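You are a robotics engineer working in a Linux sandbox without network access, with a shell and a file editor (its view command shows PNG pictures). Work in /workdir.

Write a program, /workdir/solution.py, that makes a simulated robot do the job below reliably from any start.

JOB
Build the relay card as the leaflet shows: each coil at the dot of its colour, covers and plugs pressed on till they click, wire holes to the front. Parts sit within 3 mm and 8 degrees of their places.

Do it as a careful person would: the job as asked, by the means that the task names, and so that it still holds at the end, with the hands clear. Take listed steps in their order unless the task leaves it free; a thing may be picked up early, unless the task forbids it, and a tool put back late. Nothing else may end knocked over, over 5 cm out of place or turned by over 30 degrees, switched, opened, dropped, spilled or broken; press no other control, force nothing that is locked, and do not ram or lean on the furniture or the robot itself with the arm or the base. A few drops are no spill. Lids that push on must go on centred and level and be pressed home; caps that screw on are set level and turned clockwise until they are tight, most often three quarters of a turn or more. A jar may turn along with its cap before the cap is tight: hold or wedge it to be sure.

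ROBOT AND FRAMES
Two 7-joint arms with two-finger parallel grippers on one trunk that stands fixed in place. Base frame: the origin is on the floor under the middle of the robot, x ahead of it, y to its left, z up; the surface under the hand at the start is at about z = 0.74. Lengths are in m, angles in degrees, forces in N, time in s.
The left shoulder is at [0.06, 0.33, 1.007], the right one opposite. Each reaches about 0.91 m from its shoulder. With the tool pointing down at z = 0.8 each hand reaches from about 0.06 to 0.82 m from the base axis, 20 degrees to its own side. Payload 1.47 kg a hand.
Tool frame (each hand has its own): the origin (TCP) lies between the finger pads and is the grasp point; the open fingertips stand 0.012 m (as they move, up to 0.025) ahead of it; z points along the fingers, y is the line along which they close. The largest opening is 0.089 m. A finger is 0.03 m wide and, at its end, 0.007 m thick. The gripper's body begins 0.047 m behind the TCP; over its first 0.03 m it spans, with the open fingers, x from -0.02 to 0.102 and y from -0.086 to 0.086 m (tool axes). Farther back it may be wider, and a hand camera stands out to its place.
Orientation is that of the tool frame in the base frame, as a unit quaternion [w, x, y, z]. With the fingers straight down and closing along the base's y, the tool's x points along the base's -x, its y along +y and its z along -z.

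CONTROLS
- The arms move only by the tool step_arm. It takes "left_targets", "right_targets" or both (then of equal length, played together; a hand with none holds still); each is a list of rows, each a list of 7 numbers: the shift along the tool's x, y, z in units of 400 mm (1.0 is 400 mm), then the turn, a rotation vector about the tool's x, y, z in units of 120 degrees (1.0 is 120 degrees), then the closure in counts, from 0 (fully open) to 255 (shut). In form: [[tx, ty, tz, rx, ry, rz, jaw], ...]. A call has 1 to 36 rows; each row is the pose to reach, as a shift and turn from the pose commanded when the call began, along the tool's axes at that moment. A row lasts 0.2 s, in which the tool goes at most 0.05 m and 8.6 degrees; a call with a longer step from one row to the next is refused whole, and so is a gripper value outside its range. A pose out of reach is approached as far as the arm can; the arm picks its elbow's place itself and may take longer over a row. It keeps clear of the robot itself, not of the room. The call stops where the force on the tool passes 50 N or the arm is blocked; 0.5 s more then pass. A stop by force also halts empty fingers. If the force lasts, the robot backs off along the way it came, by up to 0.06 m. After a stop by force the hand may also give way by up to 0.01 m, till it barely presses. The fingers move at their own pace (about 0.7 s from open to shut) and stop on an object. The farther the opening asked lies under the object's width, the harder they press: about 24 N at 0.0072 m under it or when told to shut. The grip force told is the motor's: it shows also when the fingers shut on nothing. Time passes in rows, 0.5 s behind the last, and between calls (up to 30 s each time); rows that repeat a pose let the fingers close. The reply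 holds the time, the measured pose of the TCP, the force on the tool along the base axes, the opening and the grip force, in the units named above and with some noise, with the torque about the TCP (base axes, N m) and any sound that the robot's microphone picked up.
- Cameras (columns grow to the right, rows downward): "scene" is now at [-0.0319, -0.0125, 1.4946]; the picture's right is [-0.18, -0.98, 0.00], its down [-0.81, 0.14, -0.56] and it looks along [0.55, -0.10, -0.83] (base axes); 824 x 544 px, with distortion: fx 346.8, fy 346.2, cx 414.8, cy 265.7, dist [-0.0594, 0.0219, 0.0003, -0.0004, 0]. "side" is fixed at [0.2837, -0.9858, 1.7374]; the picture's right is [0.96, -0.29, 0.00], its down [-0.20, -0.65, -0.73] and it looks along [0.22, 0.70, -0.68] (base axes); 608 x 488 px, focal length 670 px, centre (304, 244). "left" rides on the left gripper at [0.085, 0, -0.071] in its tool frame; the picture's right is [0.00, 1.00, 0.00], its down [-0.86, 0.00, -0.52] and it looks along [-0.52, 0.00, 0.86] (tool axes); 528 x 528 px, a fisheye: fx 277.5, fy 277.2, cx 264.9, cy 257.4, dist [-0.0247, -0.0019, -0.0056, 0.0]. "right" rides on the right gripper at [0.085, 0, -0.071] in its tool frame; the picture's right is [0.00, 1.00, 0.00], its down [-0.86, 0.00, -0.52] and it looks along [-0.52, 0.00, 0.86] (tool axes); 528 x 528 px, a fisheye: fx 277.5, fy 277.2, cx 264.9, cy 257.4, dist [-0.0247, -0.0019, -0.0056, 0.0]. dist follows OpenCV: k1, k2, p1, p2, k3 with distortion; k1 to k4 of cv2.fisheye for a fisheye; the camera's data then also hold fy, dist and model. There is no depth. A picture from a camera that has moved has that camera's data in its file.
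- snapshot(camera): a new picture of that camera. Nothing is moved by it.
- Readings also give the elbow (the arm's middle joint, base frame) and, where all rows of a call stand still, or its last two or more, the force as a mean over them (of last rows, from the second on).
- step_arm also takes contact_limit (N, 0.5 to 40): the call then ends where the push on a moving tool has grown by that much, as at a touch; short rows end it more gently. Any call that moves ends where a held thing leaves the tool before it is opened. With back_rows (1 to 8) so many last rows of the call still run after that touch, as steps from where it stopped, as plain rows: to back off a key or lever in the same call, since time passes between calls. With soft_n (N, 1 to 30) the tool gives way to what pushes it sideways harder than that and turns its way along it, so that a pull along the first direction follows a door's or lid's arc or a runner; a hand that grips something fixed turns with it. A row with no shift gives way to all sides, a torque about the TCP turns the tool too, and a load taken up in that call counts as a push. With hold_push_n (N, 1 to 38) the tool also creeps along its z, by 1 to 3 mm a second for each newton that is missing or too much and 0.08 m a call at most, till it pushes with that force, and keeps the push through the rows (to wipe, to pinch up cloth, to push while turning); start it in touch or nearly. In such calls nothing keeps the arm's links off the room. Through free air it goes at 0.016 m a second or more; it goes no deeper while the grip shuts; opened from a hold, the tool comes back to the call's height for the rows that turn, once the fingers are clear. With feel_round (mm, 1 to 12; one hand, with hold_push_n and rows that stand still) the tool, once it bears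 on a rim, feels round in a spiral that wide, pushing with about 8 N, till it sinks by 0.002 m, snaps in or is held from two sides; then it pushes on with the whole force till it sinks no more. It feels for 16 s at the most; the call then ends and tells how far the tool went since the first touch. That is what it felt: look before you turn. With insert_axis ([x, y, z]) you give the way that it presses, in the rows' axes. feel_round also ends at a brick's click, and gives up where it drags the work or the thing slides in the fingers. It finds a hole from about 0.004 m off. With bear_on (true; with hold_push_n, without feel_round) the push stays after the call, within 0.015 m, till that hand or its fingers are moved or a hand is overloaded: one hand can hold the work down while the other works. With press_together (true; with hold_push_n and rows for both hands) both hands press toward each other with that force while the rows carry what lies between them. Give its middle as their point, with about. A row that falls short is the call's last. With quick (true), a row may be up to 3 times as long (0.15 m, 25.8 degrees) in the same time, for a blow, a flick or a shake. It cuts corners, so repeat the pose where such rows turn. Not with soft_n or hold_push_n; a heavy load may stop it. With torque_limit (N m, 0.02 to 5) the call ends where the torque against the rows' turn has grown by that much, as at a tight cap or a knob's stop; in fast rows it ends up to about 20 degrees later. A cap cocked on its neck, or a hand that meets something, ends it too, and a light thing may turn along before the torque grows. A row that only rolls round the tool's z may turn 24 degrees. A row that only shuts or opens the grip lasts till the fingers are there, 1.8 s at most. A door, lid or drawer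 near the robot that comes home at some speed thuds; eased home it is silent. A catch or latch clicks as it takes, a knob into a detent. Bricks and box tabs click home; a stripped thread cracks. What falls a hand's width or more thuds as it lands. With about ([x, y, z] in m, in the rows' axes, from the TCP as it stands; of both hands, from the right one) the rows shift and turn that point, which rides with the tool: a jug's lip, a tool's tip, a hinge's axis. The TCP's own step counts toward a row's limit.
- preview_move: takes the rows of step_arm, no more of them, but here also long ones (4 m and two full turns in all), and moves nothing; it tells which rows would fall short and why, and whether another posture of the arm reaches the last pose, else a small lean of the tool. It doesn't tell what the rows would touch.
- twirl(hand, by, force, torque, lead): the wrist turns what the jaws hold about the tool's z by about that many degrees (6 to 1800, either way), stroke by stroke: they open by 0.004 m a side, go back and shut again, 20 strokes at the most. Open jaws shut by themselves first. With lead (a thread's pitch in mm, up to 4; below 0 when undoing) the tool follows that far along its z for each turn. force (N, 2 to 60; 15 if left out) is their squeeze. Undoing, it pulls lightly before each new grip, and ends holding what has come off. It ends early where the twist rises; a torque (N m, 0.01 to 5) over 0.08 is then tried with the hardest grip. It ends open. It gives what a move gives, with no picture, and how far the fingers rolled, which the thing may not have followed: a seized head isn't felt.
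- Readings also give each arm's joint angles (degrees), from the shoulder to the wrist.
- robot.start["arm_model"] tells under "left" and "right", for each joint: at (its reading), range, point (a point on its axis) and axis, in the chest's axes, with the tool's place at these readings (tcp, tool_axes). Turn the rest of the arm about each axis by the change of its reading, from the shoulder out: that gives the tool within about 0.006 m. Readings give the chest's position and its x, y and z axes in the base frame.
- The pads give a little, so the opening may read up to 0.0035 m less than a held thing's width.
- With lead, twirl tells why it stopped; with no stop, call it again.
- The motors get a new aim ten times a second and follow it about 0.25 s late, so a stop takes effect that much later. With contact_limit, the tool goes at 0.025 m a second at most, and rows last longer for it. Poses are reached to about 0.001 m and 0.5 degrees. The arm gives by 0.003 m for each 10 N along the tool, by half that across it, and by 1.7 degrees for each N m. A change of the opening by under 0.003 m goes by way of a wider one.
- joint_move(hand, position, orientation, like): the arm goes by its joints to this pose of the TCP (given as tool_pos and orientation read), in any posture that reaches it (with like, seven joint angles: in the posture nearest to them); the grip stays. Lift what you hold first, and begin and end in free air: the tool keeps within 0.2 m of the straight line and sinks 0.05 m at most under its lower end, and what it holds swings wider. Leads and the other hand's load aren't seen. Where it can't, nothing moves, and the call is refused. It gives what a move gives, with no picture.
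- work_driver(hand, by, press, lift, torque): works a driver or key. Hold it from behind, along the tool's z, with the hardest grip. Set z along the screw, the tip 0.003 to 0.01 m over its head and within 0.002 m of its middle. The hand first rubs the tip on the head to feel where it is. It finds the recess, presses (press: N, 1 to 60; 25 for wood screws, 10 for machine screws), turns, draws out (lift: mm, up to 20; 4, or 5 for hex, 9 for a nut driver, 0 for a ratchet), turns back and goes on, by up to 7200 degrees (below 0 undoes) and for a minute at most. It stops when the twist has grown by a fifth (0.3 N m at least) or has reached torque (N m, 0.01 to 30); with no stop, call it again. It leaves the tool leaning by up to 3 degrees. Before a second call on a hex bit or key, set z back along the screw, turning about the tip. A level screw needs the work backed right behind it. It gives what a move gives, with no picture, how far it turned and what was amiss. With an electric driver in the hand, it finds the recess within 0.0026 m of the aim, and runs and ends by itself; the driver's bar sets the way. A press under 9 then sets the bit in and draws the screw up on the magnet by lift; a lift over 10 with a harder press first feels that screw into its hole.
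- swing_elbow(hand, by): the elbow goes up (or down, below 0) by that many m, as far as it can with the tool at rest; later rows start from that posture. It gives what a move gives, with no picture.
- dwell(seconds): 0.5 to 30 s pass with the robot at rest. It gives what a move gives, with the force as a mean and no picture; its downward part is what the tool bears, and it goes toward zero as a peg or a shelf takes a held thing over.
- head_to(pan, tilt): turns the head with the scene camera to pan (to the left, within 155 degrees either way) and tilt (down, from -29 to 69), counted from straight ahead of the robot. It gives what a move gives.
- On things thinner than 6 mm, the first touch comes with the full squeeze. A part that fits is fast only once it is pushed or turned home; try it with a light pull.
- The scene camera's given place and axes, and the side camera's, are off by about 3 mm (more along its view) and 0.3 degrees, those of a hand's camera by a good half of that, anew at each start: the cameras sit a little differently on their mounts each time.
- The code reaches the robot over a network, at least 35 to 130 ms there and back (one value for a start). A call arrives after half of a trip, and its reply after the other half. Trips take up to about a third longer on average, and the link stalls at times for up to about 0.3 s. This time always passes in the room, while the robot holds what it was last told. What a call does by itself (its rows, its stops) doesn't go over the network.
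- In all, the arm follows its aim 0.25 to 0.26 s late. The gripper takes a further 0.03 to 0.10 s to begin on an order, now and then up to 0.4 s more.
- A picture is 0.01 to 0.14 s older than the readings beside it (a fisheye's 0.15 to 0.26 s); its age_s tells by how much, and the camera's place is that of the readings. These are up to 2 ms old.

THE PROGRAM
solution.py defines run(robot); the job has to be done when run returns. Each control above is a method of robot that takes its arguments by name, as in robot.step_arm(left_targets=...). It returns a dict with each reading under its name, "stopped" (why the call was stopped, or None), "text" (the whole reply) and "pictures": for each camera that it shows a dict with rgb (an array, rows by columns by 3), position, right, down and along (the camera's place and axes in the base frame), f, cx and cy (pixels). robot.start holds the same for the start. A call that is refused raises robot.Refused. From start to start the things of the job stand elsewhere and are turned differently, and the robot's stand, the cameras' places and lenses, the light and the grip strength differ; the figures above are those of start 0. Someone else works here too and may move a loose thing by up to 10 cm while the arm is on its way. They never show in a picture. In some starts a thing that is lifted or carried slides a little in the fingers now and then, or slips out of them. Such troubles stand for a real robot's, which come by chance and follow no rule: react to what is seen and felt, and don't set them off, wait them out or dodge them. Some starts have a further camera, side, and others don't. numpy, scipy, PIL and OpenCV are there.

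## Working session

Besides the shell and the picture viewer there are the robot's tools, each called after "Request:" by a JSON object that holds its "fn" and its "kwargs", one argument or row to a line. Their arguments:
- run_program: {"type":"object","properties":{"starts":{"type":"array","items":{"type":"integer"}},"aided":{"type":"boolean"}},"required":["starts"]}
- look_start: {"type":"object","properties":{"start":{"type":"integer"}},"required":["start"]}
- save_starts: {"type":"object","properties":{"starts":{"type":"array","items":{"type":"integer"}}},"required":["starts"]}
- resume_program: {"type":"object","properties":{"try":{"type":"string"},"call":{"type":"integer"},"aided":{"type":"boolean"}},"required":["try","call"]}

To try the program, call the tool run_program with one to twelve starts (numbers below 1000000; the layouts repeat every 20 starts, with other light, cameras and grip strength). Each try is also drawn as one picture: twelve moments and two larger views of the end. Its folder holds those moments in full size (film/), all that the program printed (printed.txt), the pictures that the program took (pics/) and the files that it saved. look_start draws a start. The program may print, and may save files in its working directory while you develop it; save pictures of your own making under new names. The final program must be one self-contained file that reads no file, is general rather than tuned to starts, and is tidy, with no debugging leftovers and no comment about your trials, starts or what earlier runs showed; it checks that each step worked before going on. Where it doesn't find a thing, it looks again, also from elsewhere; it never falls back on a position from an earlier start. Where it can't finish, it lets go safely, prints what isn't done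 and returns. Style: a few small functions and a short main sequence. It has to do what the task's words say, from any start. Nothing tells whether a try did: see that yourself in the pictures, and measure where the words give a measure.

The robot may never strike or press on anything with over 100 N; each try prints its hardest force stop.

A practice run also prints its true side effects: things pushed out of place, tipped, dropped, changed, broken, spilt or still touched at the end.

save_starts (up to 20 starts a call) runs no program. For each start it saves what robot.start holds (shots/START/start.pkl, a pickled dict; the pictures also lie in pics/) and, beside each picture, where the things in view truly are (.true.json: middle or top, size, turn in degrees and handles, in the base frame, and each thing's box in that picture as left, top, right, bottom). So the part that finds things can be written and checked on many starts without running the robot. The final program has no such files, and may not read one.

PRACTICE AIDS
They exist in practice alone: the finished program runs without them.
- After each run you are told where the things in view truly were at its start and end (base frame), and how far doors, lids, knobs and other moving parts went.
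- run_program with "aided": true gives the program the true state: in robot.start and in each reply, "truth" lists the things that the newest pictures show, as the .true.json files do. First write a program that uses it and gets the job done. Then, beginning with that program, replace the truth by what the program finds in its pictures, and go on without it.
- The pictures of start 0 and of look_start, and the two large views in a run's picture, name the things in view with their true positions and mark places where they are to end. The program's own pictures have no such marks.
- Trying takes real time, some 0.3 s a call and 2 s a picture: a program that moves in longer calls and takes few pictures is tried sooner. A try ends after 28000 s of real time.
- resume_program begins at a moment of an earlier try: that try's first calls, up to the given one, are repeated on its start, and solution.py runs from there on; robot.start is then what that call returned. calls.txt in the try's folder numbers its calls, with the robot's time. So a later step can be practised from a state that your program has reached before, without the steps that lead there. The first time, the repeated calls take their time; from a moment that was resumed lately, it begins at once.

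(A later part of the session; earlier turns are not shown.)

```bash
cd /workdir && cat src/c_arm.py src/d_bench.py
```

```text
# ---------------------------------------------------------------- arms

DOWN, CAMERA, WIDEST = pose(turn=(0, 180, 0)), np.array([85, 0, -71]), 89
TOUCH, LIGHT_PULL = 4, 12  # newtons
BY_FEEL = {"contact_limit", "hold_push_n"}


class Setback(Exception):
    """A step didn't go as it should."""


@functools.lru_cache
def hand_points(opening):
    """Points all over the hand, closer together on the fingers."""
    grids = [lattice(*map(np.linspace, low, high, np.int32(abs(high - low) / (4 if high[2] > 0 else 14) + 2)))
             for low, high in hand_boxes(opening)]
    return np.vstack([grid.reshape(-1, 3) for grid in grids])


def viewpoint(camera, yaw, tilt=0):
    """The tool's pose that puts its camera at a place, looking ahead along the yaw."""
    return pose(camera, (0, 0, yaw)) @ pose(turn=(0, -tilt, 0)) @ DOWN @ pose(-CAMERA)


class Arm:
    """One arm: its newest readings, its joints' geometry and its moves."""

    def __init__(self, robot, name):
        self.robot, self.name, self.side = robot, name, 1 if name == "left" else -1
        model = {key: np.array(value) for key, value in robot.start["arm_model"][name].items()}
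        self.zero, self.axes = model["at"], model["axis"]
        self.low, self.high = model["range"].T + [(8, 8, 120, 43, 8, 8, 4), (-8, -8, -120, -2, -8, -8, -4)]
        self.pivots, tcp = (1000 * (model[key] + robot.start["chest position"]) for key in ("point", "tcp"))
        self.home = pose(tcp, turn_of(model["tool_axes"].T))
        self.correction, self.asked_opening, self.clicked = np.zeros(9), WIDEST, False
        self.note(robot.start)
        self.aim = self.tool

    def note(self, reply):
        def read(key):
            return np.array(reply[f"{self.name}_{key}"])
        turn = Rotation.from_quat(np.roll(read("orientation"), -1)).as_rotvec(degrees=True)
        self.tool, self.joints = pose(1000 * read("tool_pos"), turn), read("joint angles")
        self.opening = 1000 * read("gripper_width")
        for sound in re.findall(r"\b(snap|pop)\b", reply["text"].partition("heard:")[2]):
            self.clicked = sound == "snap"
        return reply

    def forward(self, joints):
        """The tool's pose at these joint angles, and how it changes with each of them."""
        links = pose(self.pivots, self.axes * (joints - self.zero)[:, None]) @ pose(-self.pivots)
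        chain = list(itertools.accumulate(links, np.matmul))
        tool = chain[-1] @ self.home
        axes = np.array([T[:3, :3] @ axis for T, axis in zip(chain, self.axes)])
        levers = tool[:3, 3] - list(map(apply, chain, self.pivots))
        return tool, np.c_[np.radians(np.cross(axes, levers)), axes].T

    def solve(self, target, joints):
        """Joint angles near the given ones that reach a pose well within their limits, or None."""
        for _ in range(30):
            tool, slopes = self.forward(joints)
            miss = np.r_[target[:3, 3] - tool[:3, 3], turn_of(target @ inv(tool))]
            if norm(miss) < 0.3:
                joints = np.r_[joints[:6], (joints[6] + 180) % 360 - 180]
                return joints if ((self.low < joints) & (joints < self.high)).all() else None
            step = slopes.T @ np.linalg.solve(slopes @ slopes.T + 0.01 * np.eye(6), miss)
            joints = joints + step * min(1, 15 / abs(step).max())
        return None

    def posture(self, target):
        """Joint angles that reach a pose with the elbow up, or None."""
        x, y, _ = target[:3, 3] - self.pivots[0]
        bearing = np.degrees(np.arctan2(y, x))
        yaw = np.degrees(np.arctan2(-target[1, 0] - target[0, 1], target[1, 1] - target[0, 0]))
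        return self.solve(target, np.array([-self.side * bearing, 10, 0, 125, 0, 45, self.side * (yaw - bearing) - 180]))

    def command(self, control, target, **arguments):
        """Runs a control toward a pose and keeps track of the pose that is then commanded."""
        reply = self.note(control(**arguments))
        self.aim = self.tool if reply["stopped"] or "hold_push_n" in arguments else target
        if reply["stopped"] and ("left the tool" in reply["stopped"] or not arguments.keys() & BY_FEEL):
            raise Setback(reply["stopped"])
        miss = norm((self.tool - self.aim)[:3, 3])
        if miss > 4:
            self.aim = self.tool
        if miss > 15:
            raise Setback(f"the {self.name} arm fell short")
        return reply

    def move(self, target, opening=None, rest=0, **options):
        """Goes straight to a pose, slowly if by feel, and rests there for some rows."""
        self.asked_opening = self.asked_opening if opening is None else opening
        change = inv(self.aim) @ target
        shift, turn = change[:3, 3], turn_of(change)
        count = min(int(max(norm(shift) / (3.5 if options else 22), norm(turn) / 5)) + 1, 30)
        shares = np.r_[np.sin(np.linspace(0, np.pi / 2, count + 1)[1:]) ** 2, np.ones(rest)]
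        jaw = round(255 * (1 - self.asked_opening / WIDEST))
        rows = [np.r_[share * shift / 400, share * turn / 120, jaw].tolist() for share in shares]
        return self.command(self.robot.step_arm, target, **{self.name + "_targets": rows}, **options)

    def sink(self, height):
        """Goes straight down to a height, or till something is touched."""
        return self.move(raised(self.aim, height - self.aim[2, 3]), contact_limit=TOUCH)

    def swing(self, way, postures):
        """Rises to the first pose of a way and goes on by the joints; tells whether the robot took that way."""
        if way[0][2, 3] > self.aim[2, 3] + 1:
            self.move(way[0])
        for T, joints in zip(way[1:], postures[1:]):
            turn = np.roll(Rotation.from_matrix(T[:3, :3]).as_quat(), 1)
            try:
                self.command(self.robot.joint_move, T, hand=self.name, position=(T[:3, 3] / 1000).tolist(),
                             orientation=turn.tolist(), like=joints.tolist())
            except self.robot.Refused:
                return False
        return True

    def travel(self, target, solids, opening=None, load=np.zeros((0, 3))):
        """Goes up, across and down to a pose, as low as the solids allow; if need be, with the arm drawn in."""
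        points = np.vstack([hand_points(round(max(self.opening, opening or 0))), load])
        heights = np.array([0, 12, 25, 40, 55, 70, 90, 120, 160, 220]) + min(self.aim[2, 3], target[2, 3])
        drawn_in = pose((330, 200 * self.side, 900), (0, 0, 160 * self.side)) @ DOWN
        for height, stops in itertools.product(heights, ([target], [drawn_in, target])):
            way = [raised(T, max(0, height - T[2, 3])) for T in (self.aim, *stops)]
            postures = [self.solve(way[0], self.joints) if height > self.aim[2, 3] else self.joints,
                        *map(self.posture, way[1:])]
            if any(joints is None for joints in postures):
                continue
            passed = np.linspace(postures[:-1], postures[1:], 20).reshape(-1, 7)
            if all(gaps(solids, apply(self.forward(joints)[0], points)).min() > 3 for joints in passed):
                if self.swing(way, postures):
                    return self.move(target, opening, rest=2)
        raise Setback("there is no free way")

    def look(self, card):
        picture = self.robot.snapshot(camera=self.name)["pictures"][self.name]
        return View(picture, card, self.correction, self.tool, self.opening)


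# ---------------------------------------------------------------- the bench

SHOULDERS = boxes(np.eye(4), [Prism(rectangle(150, 150, 60, y), 0, 1100) for y in (330, -330)])


class Bench:
    """What is known of the table: the card, the tall things round it and the parts."""

    def __init__(self, robot):
        self.robot, self.arms = robot, [Arm(robot, "left"), Arm(robot, "right")]
        self.arm, self.card, self.leaflet, self.setbacks = None, None, None, 0
        self.seats, self.seated, self.loose, self.failed_grips, self.tall = [], [], [], [], SHOULDERS

    def set_card(self, card):
        self.card, self.tall = card, np.vstack([SHOULDERS, boxes(card @ self.leaflet, LEAFLET_ROOM)])

    def empty_seats(self):
        return [seat for seat in self.seats if seat not in self.seated]

    def arms_in_turn(self):
        return sorted(self.arms, key=lambda arm: arm is not self.arm)

    def place(self, part):
        return apply(inv(self.card), part.middle)

    def solids(self, without=None):
        return np.vstack([self.tall, boxes(self.card, CARD.prisms + TRAY)]
                         + [boxes(p.pose, p.kind.prisms) for p in self.loose + self.seated if p is not without])

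    def travel(self, target, opening=None, **load):
        """Takes the working arm to a pose, over everything that lies on the table."""
        low_things = boxes(np.eye(4), [Prism(rectangle(3000, 3000), 0, CARD_HEIGHT + 48)])
        self.arm.travel(target, np.vstack([self.tall, low_things]), opening, **load)

    def park(self):
        if self.arm:
            self.travel(pose((350, self.arm.side * 480, 1000), (0, 0, self.arm.side * 90)) @ DOWN, 0)
        self.arm = None

    def use(self, arm):
        """Makes an arm the working one, once the other is out of its way."""
        if arm is not self.arm:
            self.park()
            self.arm = arm

    def can_reach(self, arm, tool):
        """Whether an arm takes a pose with ease, its hand and wrist clear of tall things and the other shoulder."""
        wrist = apply(tool, (0, 0, -270))
        if (norm((wrist - arm.pivots[0] * (1, -1, 1))[:2]) < 280
                or gaps(self.tall, wrist)[-1] < 65
                or gaps(self.tall, apply(tool, hand_points(40))).min() < 5):
            return False
        joints = arm.posture(tool)
        return joints is not None and abs(joints[6]) < 165

    def look_from(self, tools):
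        views = []
        for tool in tools:
            if self.can_reach(self.arm, tool):
                self.travel(tool, 0)
                views.append(self.arm.look(self.card))
        return views

    def find_card(self):
        """Finds the card and the leaflet with the head's camera."""
        for arm in self.arms:
            self.use(arm)
        self.park()
        for pan, tilt in ((0, 55), (20, 50), (-20, 50), (0, 65)):
            self.robot.head_to(pan=pan, tilt=tilt)
            picture = self.robot.snapshot(camera="scene")["pictures"]["scene"]
            card = find_card(View(picture), CARD_HEIGHT)
            self.leaflet = None if card is None else find_leaflet(View(picture, card), card)
            if self.leaflet is not None:
                return self.set_card(card)
        raise Setback("the card and its leaflet aren't in sight")

    def look_round_card(self, arm, turn):
        self.use(arm)
        middle = apply(self.card, (-5, 35 * arm.side, 0))
        return self.look_from(
            viewpoint(apply(pose(middle, (0, 0, yaw * arm.side + turn)), camera), yaw * arm.side + turn, tilt)
            for yaw, camera, tilt in [(20, (-50, 0, 165), 0), (90, (-135, 0, 135), 25),
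                                      (180, (-45, 0, 165), 0), (260, (-135, 0, 135), 25)])

    def measure_card(self):
        """Measures the card, and the errors of the hands' cameras, from all sides; returns those views."""
        views = {arm: [] for arm in self.arms}
        for turn in (0, 25, -20):
            for arm in self.arms:
                views[arm] += self.look_round_card(arm, turn)
            result = min(map(len, views.values())) > 2 and calibrate(views.values(), self.card)
            if result:
                card, corrections = result
                self.set_card(card)
                for arm, correction in zip(self.arms, corrections):
                    arm.correction = correction
                return [view.correct(arm.correction) for arm in self.arms for view in views[arm]]
        raise Setback("the card can't be measured")

    def lacks(self, kind):
        """Whether the card needs more of a kind than have been clearly seen."""
        return sum(p.kind is kind for p in self.seats) > sum(p.kind is kind and p.score > SURE
                                                             for p in self.loose + self.seated)

    def update(self, views, area, wanted=None):
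        """Replaces the loose parts in an area of the card's frame by those that the views show.

        A cover's open side doesn't show, so it is taken to face the way it was last known to.
        """
        def inside(part):
            return all(low + 10 < value < high - 10 for value, (low, high) in zip(self.place(part), area))
        expected = [part for part in self.loose if inside(part) and part is not wanted] + ([wanted] if wanted else [])
        cues = CUES + [ARMATURE_UNDERSIDE] if self.setbacks and self.lacks(ARMATURE) else CUES
        guesses = [guess for cue in cues for guess in guesses_by(cue, views, self.card, area)
                   if gaps(self.tall, guess.middle).min() > -5]
        found = find_parts(views, self.card, guesses + expected, self.seated, wanted and wanted.kind)
        for old, new in itertools.product(expected, found):
            if old.kind is new.kind is COVER and old.distance(new) < 25 and old.pose[:3, 2] @ new.pose[:3, 2] < -0.7:
                new.pose = new.pose @ TURNED_OVER
        self.loose = found + [old for old in self.loose
                              if not inside(old) and all(old.distance(new) > 12 for new in found)]
        self.loose = [part for part in self.loose if part.score > SURE or self.lacks(part.kind)]

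    def survey(self, arm):
        """Looks over an arm's half of the table, from other places after each setback."""
        self.use(arm)
        shift = (0, 40, -30)[self.setbacks % 3]
        places = [(20, -70), (-150, -70), (-150, 70), (20, 70), (20, 200), (-150, 200), (-150, 310), (20, 310)]
        views = self.look_from(viewpoint(apply(self.card, (x + shift / 2, (y + shift) * arm.side, 195)), 90 * arm.side)
                               for x, y in places)
        self.update(views, [(-320, 240), sorted((-20 * arm.side, 480 * arm.side))])

    def looks_at(self, spot):
        """Yields pairs of close views of a spot, each from another side, and in another order after each setback."""
        yaws = np.roll([90, 180, 270, 0, 135, 225, 315, 45, 22, 338], -self.setbacks)
        for (tilt, height), arm, yaw in itertools.product(itertools.product((0, 20, 35), (152, 185)),
                                                          self.arms_in_turn(), yaws):
            above = pose((*spot[:2], self.card[2, 3] + height), (0, 0, yaw * arm.side))
            tools = [viewpoint(apply(above, (-80 - 2.2 * tilt, aside, -0.6 * tilt)), yaw * arm.side, tilt)
                     for aside in (55, -55)]
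            if all(self.can_reach(arm, tool) for tool in tools):
                self.use(arm)
                yield self.look_from(sorted(tools, key=lambda tool: norm((tool - arm.tool)[:3, 3])))

    def area_round(self, spot):
        return [(middle - 55, middle + 55) for middle in apply(inv(self.card), spot)[:2]]

    def measure(self, part):
        """A loose part as close views show it now, and those views. A doubtful or toppled one gets more of them."""
        views, seen = [], None
        for pair in itertools.islice(self.looks_at(part.middle), 3):
            views += pair
            self.update(views, self.area_round(part.middle), part)
            seen = min((other for other in self.loose if other.kind is part.kind and part.distance(other) < 30),
                       key=part.distance, default=None)
            if seen and seen.score > SURE and (lean_of(seen.pose) < 45 or len(views) > 2):
                break
        if not (views and seen):
            raise Setback(f"the {part.kind.name} is no longer where it was")
        return seen, views

    def inspect(self):
        """Checks the uppermost parts that no click holds; one not seen in its seat counts as missing."""
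        views = [self.arm.look(self.card)]
        uppermost = {round(self.place(part)[1]): part for part in self.seated}
        for part in (part for part in uppermost.values() if not part.kind.clicks):
            for views in itertools.chain([views], itertools.islice(self.looks_at(part.middle), 3)):
                seen = settle(part.kind, part.pose, views)
                if (seen.score > 0.5 and shows(views, part.kind, seen.pose, 0.1) and part.distance(seen) < 3
                        and norm(turn_of(seen.pose @ inv(part.pose))) < 6):
                    break
            else:
                self.seated.remove(part)

    def take_stock(self):
        """After a setback: checks the card, then searches the table and between the relays for what is missing."""
        self.inspect()
        for arm in self.arms_in_turn():
            if any(map(self.lacks, KINDS)):
                self.survey(arm)
        for spot in apply(self.card, [(15, y, 0) for y in (60, 0, -60)]):
            if any(map(self.lacks, KINDS)):
                for views in itertools.islice(self.looks_at(spot), 1):
                    self.update(views, self.area_round(spot))


def seats_of(views, card):
    """All parts at their places on the card, in the leaflet's order; a coil has the colour of its dot."""
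    def coil_at(y):
        dot = apply(card, lattice(DOT_X + np.arange(-4, 5), y + np.arange(-4, 5), [0])[:, :, 0])
        purple = max(view.sample(view.colour("purple"), dot).mean() for view in views)
        return COILS["purple" if purple > 0.5 else "white"]
    order = [(coil_at(y), y) for y in RELAYS] + list(itertools.product((ARMATURE, COVER, PLUG), RELAYS))
    return [Part(kind, card @ pose(np.add(kind.seat, (0, y, 0)))) for kind, y in order]
```

```bash
cd /workdir && cat src/e_grasp.py src/f_job.py src/z_debug.py build.sh ed.py
```

```text
# ---------------------------------------------------------------- choosing a grip

Grasp = namedtuple("Grasp", "cost tool width opening like")
Move = namedtuple("Move", "part arm grasp goal final")


def grasps_along(kind, attitudes, asides):
    """Ways to hold a part between the pads, with a cost for a poorer hold or less play.

    The tool's pose is in the part's frame; like is the index of the first grasp with the same attitude.
    """
    options = []
    for frame in pose(kind.middle) @ attitudes.reshape(-1, 4, 4):
        (x, y, z), like = apply(inv(frame), kind.points).T, len(options)
        for aside, shallow in itertools.product(sorted(asides, key=abs), (0, 0.15, 0.35, 0.65, 1)):
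            depth = kind.depth - shallow * kind.grip[2]
            outside = np.maximum(abs(x - aside) - 15, z - depth)
            held, near = y[outside < -1.3 - 2 * shallow ** 2], y[outside < 1.3]
            width = len(held) and np.ptp(held)
            if width and width > max(np.ptp(near) - 0.5, norm(kind.grip * frame[:3, 1]) - 1.2):
                tool = frame @ pose((aside, held.min() + width / 2, depth - tip_reach(width)))
                cost = 0.4 * abs(aside) + 60 * shallow ** 2 + (180 - lean_of(frame)) / 30 + skew_of(tool) / 3
                options += [Grasp(cost + 6 - play / 2, tool, width, round(width + play), like) for play in (12, 6)]
    return options


def skew_of(tool):
    """The angle between the line along which the fingers close and the part's nearest axis."""
    return np.degrees(np.arccos(min(abs(tool[:3, 1]).max(), 1)))


@functools.lru_cache
def square_grasps(kind):
    """Grasps with the pads flat on two sides of the part."""
    pitches = pose(turn=[(0, pitch, 0) for pitch in range(15, 361, 15)])
    return grasps_along(kind, YAWS[[0, 12, 6, 18], None] @ pitches, range(-10, 11, 5))


def pinches(part, card):
    """Grasps from above, however the part lies, to get it out of a tight place."""
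    leans = pose(turn=[(0, 0, 0), (0, -30, 0), (35, 0, 0), (-35, 0, 0)])
    attitudes = pose(turn=turn_of(inv(part.pose) @ card)) @ leans[:, None] @ YAWS @ DOWN
    return grasps_along(part.kind, attitudes, np.linspace(-12, 12, 17))


def hover(tool):
    """The pose from which the hand goes in, and to which it backs off."""
    return raised(tool @ pose((0, 0, -25)), 22)


def crowding(solids, tool, grasp):
    """A cost for how near the hand comes to the solids on its last way in and as it shuts."""
    solids, room = solids[gaps(solids, tool[:3, 3]) < 230], np.inf
    way = [tool, tool @ pose((0, 0, -12)), tool @ pose((0, 0, -25)), hover(tool), raised(tool, 15)]
    for T, opening in [(tool, round(grasp.width))] + [(T, grasp.opening) for T in way]:
        room = np.minimum(room, gaps(solids, apply(T, hand_points(opening))))
        if room.min() < 0.8:
            return np.inf
    return np.maximum(3.5 - room, 0).sum() * 2


def stands(bench, part, attitudes=None):
    """Poses of a part on free places of the mat, facing all ways: upright, or in the given attitudes."""
    attitudes = pose(turn=part.kind.set_down) if attitudes is None else attitudes
    resting = [raised(T, -apply(T, part.kind.edges)[:, 2].min()) for T in attitudes @ pose(-part.kind.middle)]
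    solids = bench.solids(without=part)
    disc = np.vstack([at_height(circle(r), 3) for r in np.linspace(1, part.kind.grip.max() / 2 + 20, 8)])
    free = [spot for spot in lattice(range(-155, 80, 20), range(-270, 280, 20), [MAT_Z]).reshape(-1, 3)
            if gaps(solids, apply(bench.card, spot + disc)).min() > 1]
    best = [spot for y in (10, -90, 110) for spot in sorted(free, key=lambda spot: norm(spot - (-130, y, 0)))[:1]]
    return [bench.card @ pose(spot) @ yaw @ T for spot in best for T in resting for yaw in YAWS[::3]]


def plan_grasp(bench, arm, part, start, goals, options, most_lean=62):
    """The best grasp that lifts a part from a pose and sets it at one of the goals, with that goal; or None."""
    solids = bench.solids(without=part)
    poses = np.array([*goals, start])[:, None]
    tools = poses @ [grasp.tool for grasp in options]
    leans = 180 - lean_of(tools)
    costs = [grasp.cost for grasp in options] + (leans[-1] / 18) ** 2 + ((leans / 15) ** 2 + lean_of(poses) / 3)[:-1]
    costs += 15 * sum(norm(tools[-1, :, :3, 3] - T[:3, 3], axis=1) < 3 for T in bench.failed_grips)
    costs[(leans[-1] > 66) | (leans[:-1] > most_lean)] = np.inf

    @functools.cache
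    def reached(at, i):
        return bench.can_reach(arm, tools[at, i]) and bench.can_reach(arm, raised(hover(tools[at, i]), 55))

    @functools.cache
    def trouble(at, i):
        return crowding(solids, tools[at, i], options[i]) if reached(at, options[i].like) else np.inf

    @functools.cache
    def leads_on(goal):
        return lean_of(goals[goal]) < 45 or options is not square_grasps(part.kind) or any(
            plan_grasp(bench, other, part, goals[goal], stands(bench, part), options) for other in bench.arms)

    best, plan = np.inf, None
    for goal, i in zip(*np.unravel_index(np.argsort(costs.round(2), None, kind="stable"), costs.shape)):
        cost = costs[goal, i]
        if cost >= best:
            break
        if cost + trouble(-1, i) < best and cost + trouble(-1, i) + trouble(goal, i) < best and leads_on(goal):
            best, plan = cost + trouble(-1, i) + trouble(goal, i) - 0.5, (options[i], goals[goal])
    return plan


def plan_move(bench, parts, seat):
    """The most direct move of one of the parts toward a seat, or None."""
    seats = [seat.pose, seat.pose @ pose(turn=(0, 0, 180))][:1 + seat.kind.two_way]
    neighbours = [other for other in bench.loose if 0 < norm(other.middle - parts[0].middle) < 65]

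    def seat_it(part):
        return seats, square_grasps(part.kind), 20

    def stand_it_up(part):
        return stands(bench, part), square_grasps(part.kind)

    def lay_it_down(part):
        return stands(bench, part, FACES_DOWN[1:5]), square_grasps(part.kind)

    def fish_it_out(part):
        return stands(bench, part, pose(turn=[turn_of(part.pose)])), pinches(part, bench.card)

    for way, part in [*itertools.product((seat_it, stand_it_up, lay_it_down), parts),
                      *itertools.product([stand_it_up], neighbours), (fish_it_out, parts[0])]:
        choices = way(part)
        for arm in sorted(bench.arms, key=lambda arm: -arm.side * bench.place(part)[1]):
            plan = all(choices) and plan_grasp(bench, arm, part, part.pose, *choices)
            if plan:
                return Move(part, arm, *plan, way is seat_it)
    return None


# ---------------------------------------------------------------- the job

PATIENCE = 8  # setbacks in a row after which the job is given up


def holds(arm, grasp):
    """Whether the fingers are shut on the part; one gripped askew may have turned to a narrower side."""
    return arm.asked_opening == 0 and max(grasp.width - 4 - skew_of(grasp.tool), 2) < arm.opening < grasp.width + 2


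def lift(arm, kind, height):
    if arm.move(raised(arm.aim, height), contact_limit=LIGHT_PULL)["stopped"]:
        raise Setback(f"the {kind.name} is stuck")


def pick(bench, part, grasp, views):
    """Grips and lifts a part that the views show; returns its pose in the tool's frame."""
    arm, kind = bench.arm, part.kind

    def look_again():
        in_sight = gaps(bench.solids(), np.linspace(part.middle, apply(arm.tool, CAMERA))[4:]).min() > 2
        if in_sight:
            views.append(arm.look(bench.card))
        T = settle(kind, part.pose, views).pose
        if in_sight and not shows(views[-1:], kind, T, -0.1):
            raise Setback(f"the {kind.name} is no longer where it was")
        return T

    bench.travel(hover(part.pose @ grasp.tool), grasp.opening)
    tool = look_again() @ grasp.tool
    for target, rest in ((tool @ pose((0, 0, -25)), 0), (tool, 2)):
        arm.move(target, rest=rest, contact_limit=TOUCH)
        if norm((arm.tool - target)[:3, 3]) > 3:
            raise Setback(f"something is in the way to the {kind.name}")
    T = look_again()
    arm.move(arm.aim, 0, rest=1)
    if not holds(arm, grasp):
        raise Setback(f"the fingers didn't close on the {kind.name}")
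    held = aligned(kind, inv(arm.tool) @ T, np.array([0, 1, 0]))[0]
    lift(arm, kind, 20)
    return pose((0, -(held @ grasp.tool)[1, 3], 0)) @ held


def insert(bench, kind, grasp, held, seat):
    """Sets the held part into its seat by feel: it is then "home", or has "missed", or was "blocked" high up.

    A click has to last when the fingers open; if it doesn't, the part is gripped and pressed again.
    """
    arm, tool = bench.arm, seat @ inv(held)

    def height():
        return (arm.tool - tool)[2, 3]

    def home():
        return arm.clicked if kind.clicks else height() < 0.6 * kind.entry

    bench.travel(raised(tool, kind.entry + 18), load=apply(held, kind.points))
    arm.clicked = False
    for spiral in (3, 6, 3):
        if not home():
            arm.sink(tool[2, 3] - 4)
        touch = height()
        if not home():
            if touch > kind.entry + 8:
                return "blocked"
            arm.move(arm.aim, rest=8, hold_push_n=18 if kind.clicks else 6, feel_round=spiral,
                     insert_axis=(-arm.aim[2, :3]).tolist())
        if home():
            arm.move(arm.aim, grasp.opening, rest=3)
            if home():
                break
            arm.move(arm.aim, 0, rest=1)
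        elif height() > max(touch - 1.5, 3):
            arm.move(raised(tool, touch + 4), contact_limit=LIGHT_PULL)
    return "home" if home() else "missed"


def set_down(bench, kind, grasp, stand):
    tool = stand @ grasp.tool
    bench.travel(raised(tool, 15), load=apply(inv(grasp.tool), kind.points))
    bench.arm.sink(tool[2, 3] - 8)
    bench.loose.append(Part(kind, stand))


def put_aside(bench, part, grasp, blocked):
    """Takes a part that didn't go in to the mat. A cover that was blocked has its open side up."""
    lift(bench.arm, part.kind, part.kind.entry + 5)
    free = (T for T in stands(bench, part, pose(turn=part.kind.set_down[:1]))
            if bench.can_reach(bench.arm, T @ grasp.tool) and crowding(bench.solids(), T @ grasp.tool, grasp) < 9)
    set_down(bench, part.kind, grasp, next(free, part.pose))
    if blocked and part.kind is COVER:
        bench.loose[-1].pose = bench.loose[-1].pose @ TURNED_OVER


def make(bench, move, views):
    """Makes a planned move and lets go; tells whether the part is then in its seat."""
    part, arm, grasp, goal, final = move
    bench.use(arm)
    bench.loose.remove(part)
    try:
        held = pick(bench, part, grasp, views)
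        if not final:
            set_down(bench, part.kind, grasp, goal)
            return False
        outcome = insert(bench, part.kind, grasp, held, goal)
        if outcome != "home":
            put_aside(bench, part, grasp, outcome == "blocked")
        return outcome == "home"
    except Setback:
        bench.failed_grips.append(part.pose @ grasp.tool)
        arm.move(arm.aim)
        if holds(arm, grasp):
            arm.sink(CARD_HEIGHT)
        raise
    finally:
        arm.move(arm.aim, grasp.opening)
        arm.move(arm.aim @ pose((0, 0, -25)))
        arm.move(raised(arm.aim, 22), rest=2)


def fill(bench, seat):
    """Brings a loose part into a seat, by way of the mat if need be. Parts astray on the card come first."""
    for _ in range(7):
        parts = sorted((p for p in bench.loose if p.kind is seat.kind), key=lambda part: -part.score)
        if not parts:
            raise Setback(f"no {seat.kind.name} is in sight")
        parts = [part for part in parts if (abs(bench.place(part)[:2]) < (65, 140)).all()] or parts
        rough = plan_move(bench, parts, seat)
        bench.use(rough.arm if rough else bench.arm)
        part, views = bench.measure(rough.part if rough and rough.part in parts else parts[0])
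        move = plan_move(bench, [part], seat)
        if not move:
            raise Setback(f"there is no room to grip the {seat.kind.name}")
        if make(bench, move, views):
            bench.seated.append(seat)
            bench.inspect()
            break
    if seat not in bench.seated:
        raise Setback(f"the {seat.kind.name} isn't in its seat")


def prepare(bench):
    """Finds the card, reads its dots and finds the parts."""
    bench.find_card()
    bench.seats = seats_of(bench.measure_card(), bench.card)
    for arm in bench.arms_in_turn():
        bench.survey(arm)


def build(bench):
    """Fills the seats in turn, till all are filled or setbacks keep on without any gain."""
    most, patience, upset = 0, PATIENCE, False
    while patience and (not bench.seats or bench.empty_seats()):
        try:
            if not bench.seats:
                prepare(bench)
            elif upset:
                bench.take_stock()
            upset = False
            fill(bench, bench.empty_seats()[0])
        except (Setback, bench.robot.Refused) as setback:
            print(f"Setback: {setback}.")
            bench.setbacks, patience, upset = bench.setbacks + 1, patience - 1, True
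        if len(bench.seated) > most:
            most, patience = len(bench.seated), PATIENCE


def run(robot):
    bench = Bench(robot)
    build(bench)
    try:
        bench.park()
    except (Setback, robot.Refused) as setback:
        print(f"The hand isn't parked: {setback}.")
    missing = [f"{seat.kind.name} {RELAYS.index(round(bench.place(seat)[1])) + 1}" for seat in bench.empty_seats()]
    if bench.seats and not missing:
        print("The card is built.")
    else:
        print("Not done (relays counted from the left):", ", ".join(missing) or "the whole card")


# ================= debug only
import pickle, time, traceback, builtins, warnings
warnings.simplefilter("ignore")
np.set_printoptions(suppress=True, precision=2, linewidth=220)
_D = dict(n=0, meta={}, bench=None, clock=0, events=[])
def _log(*a):
    with open('log.txt', 'a') as f: builtins.print(*a, file=f)
def print(*a):
    _log('PRINT', *a); builtins.print(_D['n'], *a)
def _rel(T):
    b = _D['bench']; T = inv(b.card) @ T if b is not None and b.card is not None else T
    return T
def _p(T, tool=False):
    R = T @ DOWN if tool else T
    e = Rotation.from_matrix(R[:3, :3]).as_euler('ZYX', degrees=True)
    return '(%.1f %.1f %.1f|%.1f %.1f %.1f)' % (*T[:3, 3], *e)
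def _s(x, rel=True):
    if isinstance(x, Part): return '%s%s%.2f' % (x.kind.name, _p(_rel(x.pose) if x.pose[2, 3] > 300 else DOWN @ x.pose), x.score)
    if isinstance(x, Grasp): return 'G[%.1f %s w%.1f o%d]' % (x.cost, _p(x.tool, True), x.width, x.opening)
    if isinstance(x, np.ndarray) and x.shape == (4, 4) and x[2, 3] < 300: return _p(DOWN @ x)
    if isinstance(x, (Kind, Arm)): return x.name
    if isinstance(x, View): return 'v%d' % getattr(x, 'n', -1)
    if isinstance(x, (Bench, dict)): return ''
    if isinstance(x, np.ndarray) and x.shape == (4, 4): return _p(_rel(x), x[2, 2] < -0.3)
    if isinstance(x, (list, tuple)): return '[%d]' % len(x) if len(x) > 3 and isinstance(x[0], np.ndarray) else '[' + ' '.join(map(_s, x)) + ']'
    if isinstance(x, float): return '%.2f' % x
    return str(x)
class _Robot:
    def __init__(s, r): s.r = r; s.start = r.start; s.Refused = r.Refused
    def __getattr__(s, name):
        def call(**k):
            try: o = getattr(s.r, name)(**k)
            except s.Refused as e:
                _D['n'] += 1; _log(_D['n'], name, 'REFUSED', e); raise
            _D['n'] += 1; h = k.get('hand') or ('left' if 'left_targets' in k else 'right' if 'right_targets' in k else None)
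            if name == 'snapshot':
                _D['truth'] = o.get('truth'); _log(' ', _D['n'], 'snap', k['camera']); return o
            if h is None: _log(' ', _D['n'], name, k); return o
            w, x, y, z = o[h + '_orientation']; T = pose(np.array(o[h + '_tool_pos']) * 1000, Rotation.from_quat([x, y, z, w]).as_rotvec(degrees=True))
            extra = [l for l in o['text'].split('\n') if l and not l.startswith(('left_', 'right_', 'clock', 'chest', 'head', 'left joints', 'right joints'))]
            opts = {a[:4]: b for a, b in k.items() if a in ('contact_limit', 'hold_push_n', 'feel_round', 'soft_n')}
            if name == 'joint_move': opts = 'J%s d%.0f' % (np.round(o[h + '_joint angles']).astype(int).tolist(), abs(np.subtract(k['like'], o[h + '_joint angles'])).max())
            _log(' ', _D['n'], '%.0fs' % o['clock'], h[0], name[0], _p(_rel(T), True), 'F', np.round(o.get(h + '_mean force', o[h + '_contact_force']), 1), 'w%.1f' % (1000 * o[h + '_gripper_width']), 'g%.0f' % o[h + '_gripper_force'], opts or '', 'STOP ' + str(o['stopped']) if o['stopped'] else '', *[e for e in extra if not o['stopped'] or str(o['stopped']) not in e])
            return o
        return call
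def _wrap(f):
    def g(*a, **k):
        t = time.process_time(); n = _D['n']
        if f.__name__ in ('fill',): _log('==', n, f.__name__, *map(_s, a))
        r = f(*a, **k); _log('>', f.__name__, '->', _s(r), 'cpu%.1f' % (time.process_time() - t))
        if f.__name__ == 'pick': _D['events'].append((f.__name__, _D['n'], a[1].kind.name, r, [a[1].pose]))
        return r
    return g
for _n in 'fill plan_move pick calibrate insert set_down'.split():
    if _n in globals(): globals()[_n] = _wrap(globals()[_n])
def _upd(s, views, area, wanted=None, f=Bench.update):
    old = list(s.loose); t = time.process_time(); f(s, views, area, wanted); new = [p for p in s.loose if p not in old]
    _D['events'].append(('update', [v.n for v in views], area, [(p.kind.name, p.pose, p.score) for p in new], None))
    _log('> update', _s(views), _s(new), 'n', len(s.loose) + len(s.seated), 'cpu%.1f' % (time.process_time() - t))
Bench.update = _upd
def shows(views, kind, T, margin, f=shows):
    shifts = np.vstack([(0, 0, 0)] + [at_height(circle(radius, corners=12), 0) for radius in (4.5, 7, 11)])
    a = agreement(kind, pose(shifts) @ T, views, 1); r = f(views, kind, T, margin)
    _log('> shows', _s(views), kind.name, _s(T), '%.2f %.2f' % (a[0], a[0] - a[1:].max()), r); return r
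def _sink(s, h, f=Arm.sink):
    pass
    r = f(s, h); _log('> sink over %.1f' % (s.tool[2, 3] - h - 4)); return r
Arm.sink = _sink
_init, _look, _run = Bench.__init__, Arm.look, run
def _init2(s, r): _D['bench'] = s; _init(s, r)
def _look2(s, card):
    v = _look(s, card); v.n = _D['n']
    _D['meta'][v.n] = dict(h=s.name, tool=s.tool, opening=s.opening, card=card, correction=s.correction, truth=_D['truth'], pic={k: x for k, x in v.picture.items() if k != 'rgb'},
                           seated=[(p.kind.name, p.pose) for p in _D['bench'].seated], loose=[(p.kind.name, p.pose) for p in _D['bench'].loose])
    return v
Bench.__init__, Arm.look = _init2, _look2
def run(robot):
    t = time.time()
    try: _run(_Robot(robot))
    except Exception: print(traceback.format_exc()[-900:])
    pickle.dump(dict(meta=_D['meta'], events=_D['events'], tall=_D['bench'].tall), open('meta.pkl', 'wb'))
    import resource; _log('real', int(time.time() - t), 'cpu', int(time.process_time()), 'rss', resource.getrusage(0).ru_maxrss // 1024)
#!/bin/bash
cd /workdir; if [ "$1" = final ]; then cat src/[a-y]_*.py > solution.py; else cat src/*.py > solution.py; fi; python -m py_compile solution.py && wc -l solution.py
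def sub(f,a,b):
    f='/workdir/src/'+[x for x in __import__('os').listdir('/workdir/src') if x.startswith(f+'_')][0]
    s=open(f).read(); assert s.count(a)==1,(f,a,s.count(a)); open(f,'w').write(s.replace(a,b))
def between(f,a,b,new):
    f='/workdir/src/'+[x for x in __import__('os').listdir('/workdir/src') if x.startswith(f+'_')][0]
    s=open(f).read(); i=s.index(a); j=s.index(b,i) if b else len(s); open(f,'w').write(s[:i]+new+s[j:])
```

```bash
cd /workdir && sed -n 70,125p src/b_vision.py
```

```text
        lit = cv2.medianBlur(self.picture["rgb"].max(2), 9) > 6
        self.valid *= cv2.fillConvexPoly(np.zeros_like(self.valid), cv2.convexHull(cv2.findNonZero(lit * np.uint8(1))), 1)
        for low, high in hand_boxes(opening)[:-2]:
            corners = lattice(*np.linspace(low, high, 3).T).reshape(-1, 3)
            outline = cv2.convexHull(self.project(apply(tool, corners)).round().astype(np.int32))
            cv2.fillConvexPoly(self.valid, outline, 0)
        self.valid = cv2.erode(self.valid, np.ones((5, 5)), borderValue=0)

    def grey(self, rgb, card):
        """The commonest bluish tint where the mat lies, or else the colour of the picture's greyest parts."""
        if card is not None:
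            mat = apply(card, lattice(range(-170, 100, 10), range(-290, 300, 10), [MAT_Z])[:, :, 0])
            seen = self.sample(self.valid, mat) > 0.99
            seen[10:25, 15:44] = False
            if seen.sum() > 30:
                samples = self.sample(cv2.blur(rgb, (3, 3)), mat)[seen] + 1
                tints = np.log(samples[:, 2] / samples[:, 1])
                alike = abs(tints - tints[tints >= np.percentile(tints, 40), None]) < 0.012
                return np.median(samples[alike[alike.sum(1).argmax()]], 0) - 1
        spread = np.ptp(rgb, axis=2) / (rgb.max(2) + 1)
        return np.median(rgb[(spread < 0.3) & (rgb.max(2) > 60) & (rgb.max(2) < 250)], 0)

    def map_colours(self, rgb):
        r, g, b = np.moveaxis(np.log(cv2.GaussianBlur(rgb, (0, 0), 0.6) + 0.06), -1, 0)
        red, blue, warm, vivid = r - g, b - g, r - b, np.exp(g) - np.exp(np.maximum(r, b))
        around = cv2.morphologyEx(np.maximum(g, 0), cv2.MORPH_OPEN, np.ones((71, 71)))
        maps = dict(
            orange=ramp(warm, 0.35, 0.6) * ramp(red, -0.05, 0.05),
            purple=ramp(np.minimum(red, blue), 0.07, 0.2),
            white=ramp(g - around, 0.05, 0.15) * ramp(np.hypot(red, blue), 0.3, 0.2),
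            green=ramp(-np.maximum(red, blue), 0.13, 0.24) * (0.68 + 0.32 * ramp(vivid, 0.24, 0.36)),
            clear=ramp(abs(warm), 0.025, 0.055) * ramp(abs(warm + 0.17), 0.47, 0.39)
            * ramp(abs(blue + 0.1), 0.14, 0.09) * ramp(abs(g + 0.3), 0.7, 0.55))
        self.colours = np.float16([maps[name] for name in COLOURS])

    def colour(self, name):
        return self.colours[COLOURS.index(name)] * self.valid

    def map_edges(self, rgb):
        """Keeps the picture's slopes, and the distances to the nearest edge in each of eight directions."""
        mixed = rgb @ np.float32([(0.33, 0.5, 1.2), (0.34, -1, 0), (0.33, 0.5, -1.2)])
        du, dv = (cv2.Scharr(mixed, -1, *order, scale=100) for order in ((1, 0), (0, 1)))
        self.slopes = np.int16(du), np.int16(dv)
        angle = np.arctan2(2 * (du * dv).sum(2), (du * du - dv * dv).sum(2)) / 2
        strength = np.sqrt((du * du + dv * dv).sum(2))
        edges = cv2.Canny(np.int16(strength * np.cos(angle)), np.int16(strength * np.sin(angle)), 47, 79,
                          L2gradient=True) > 0
        self.distances = np.array([cv2.convertScaleAbs(cv2.distanceTransform(
            np.uint8(~(edges & (abs(np.sin(angle - i * np.pi / 8)) > 0.92))), cv2.DIST_L2, 3) / DISTANCE_UNIT)
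            for i in range(8)])

    def match_edges(self, shape, T, reach):
        """Indices of the shape's edge samples, the pixels of the edges found near them, their normals."""
        index = np.flatnonzero(shape.visible(shape.edges, apply(inv(T), self.pose[:3, 3])))
        at = self.project(apply(T, shape.edges[index]))
        normals = unit(self.project(apply(T, (shape.edges + 0.1 * shape.runs)[index])) - at)[:, ::-1] * (1, -1)
```

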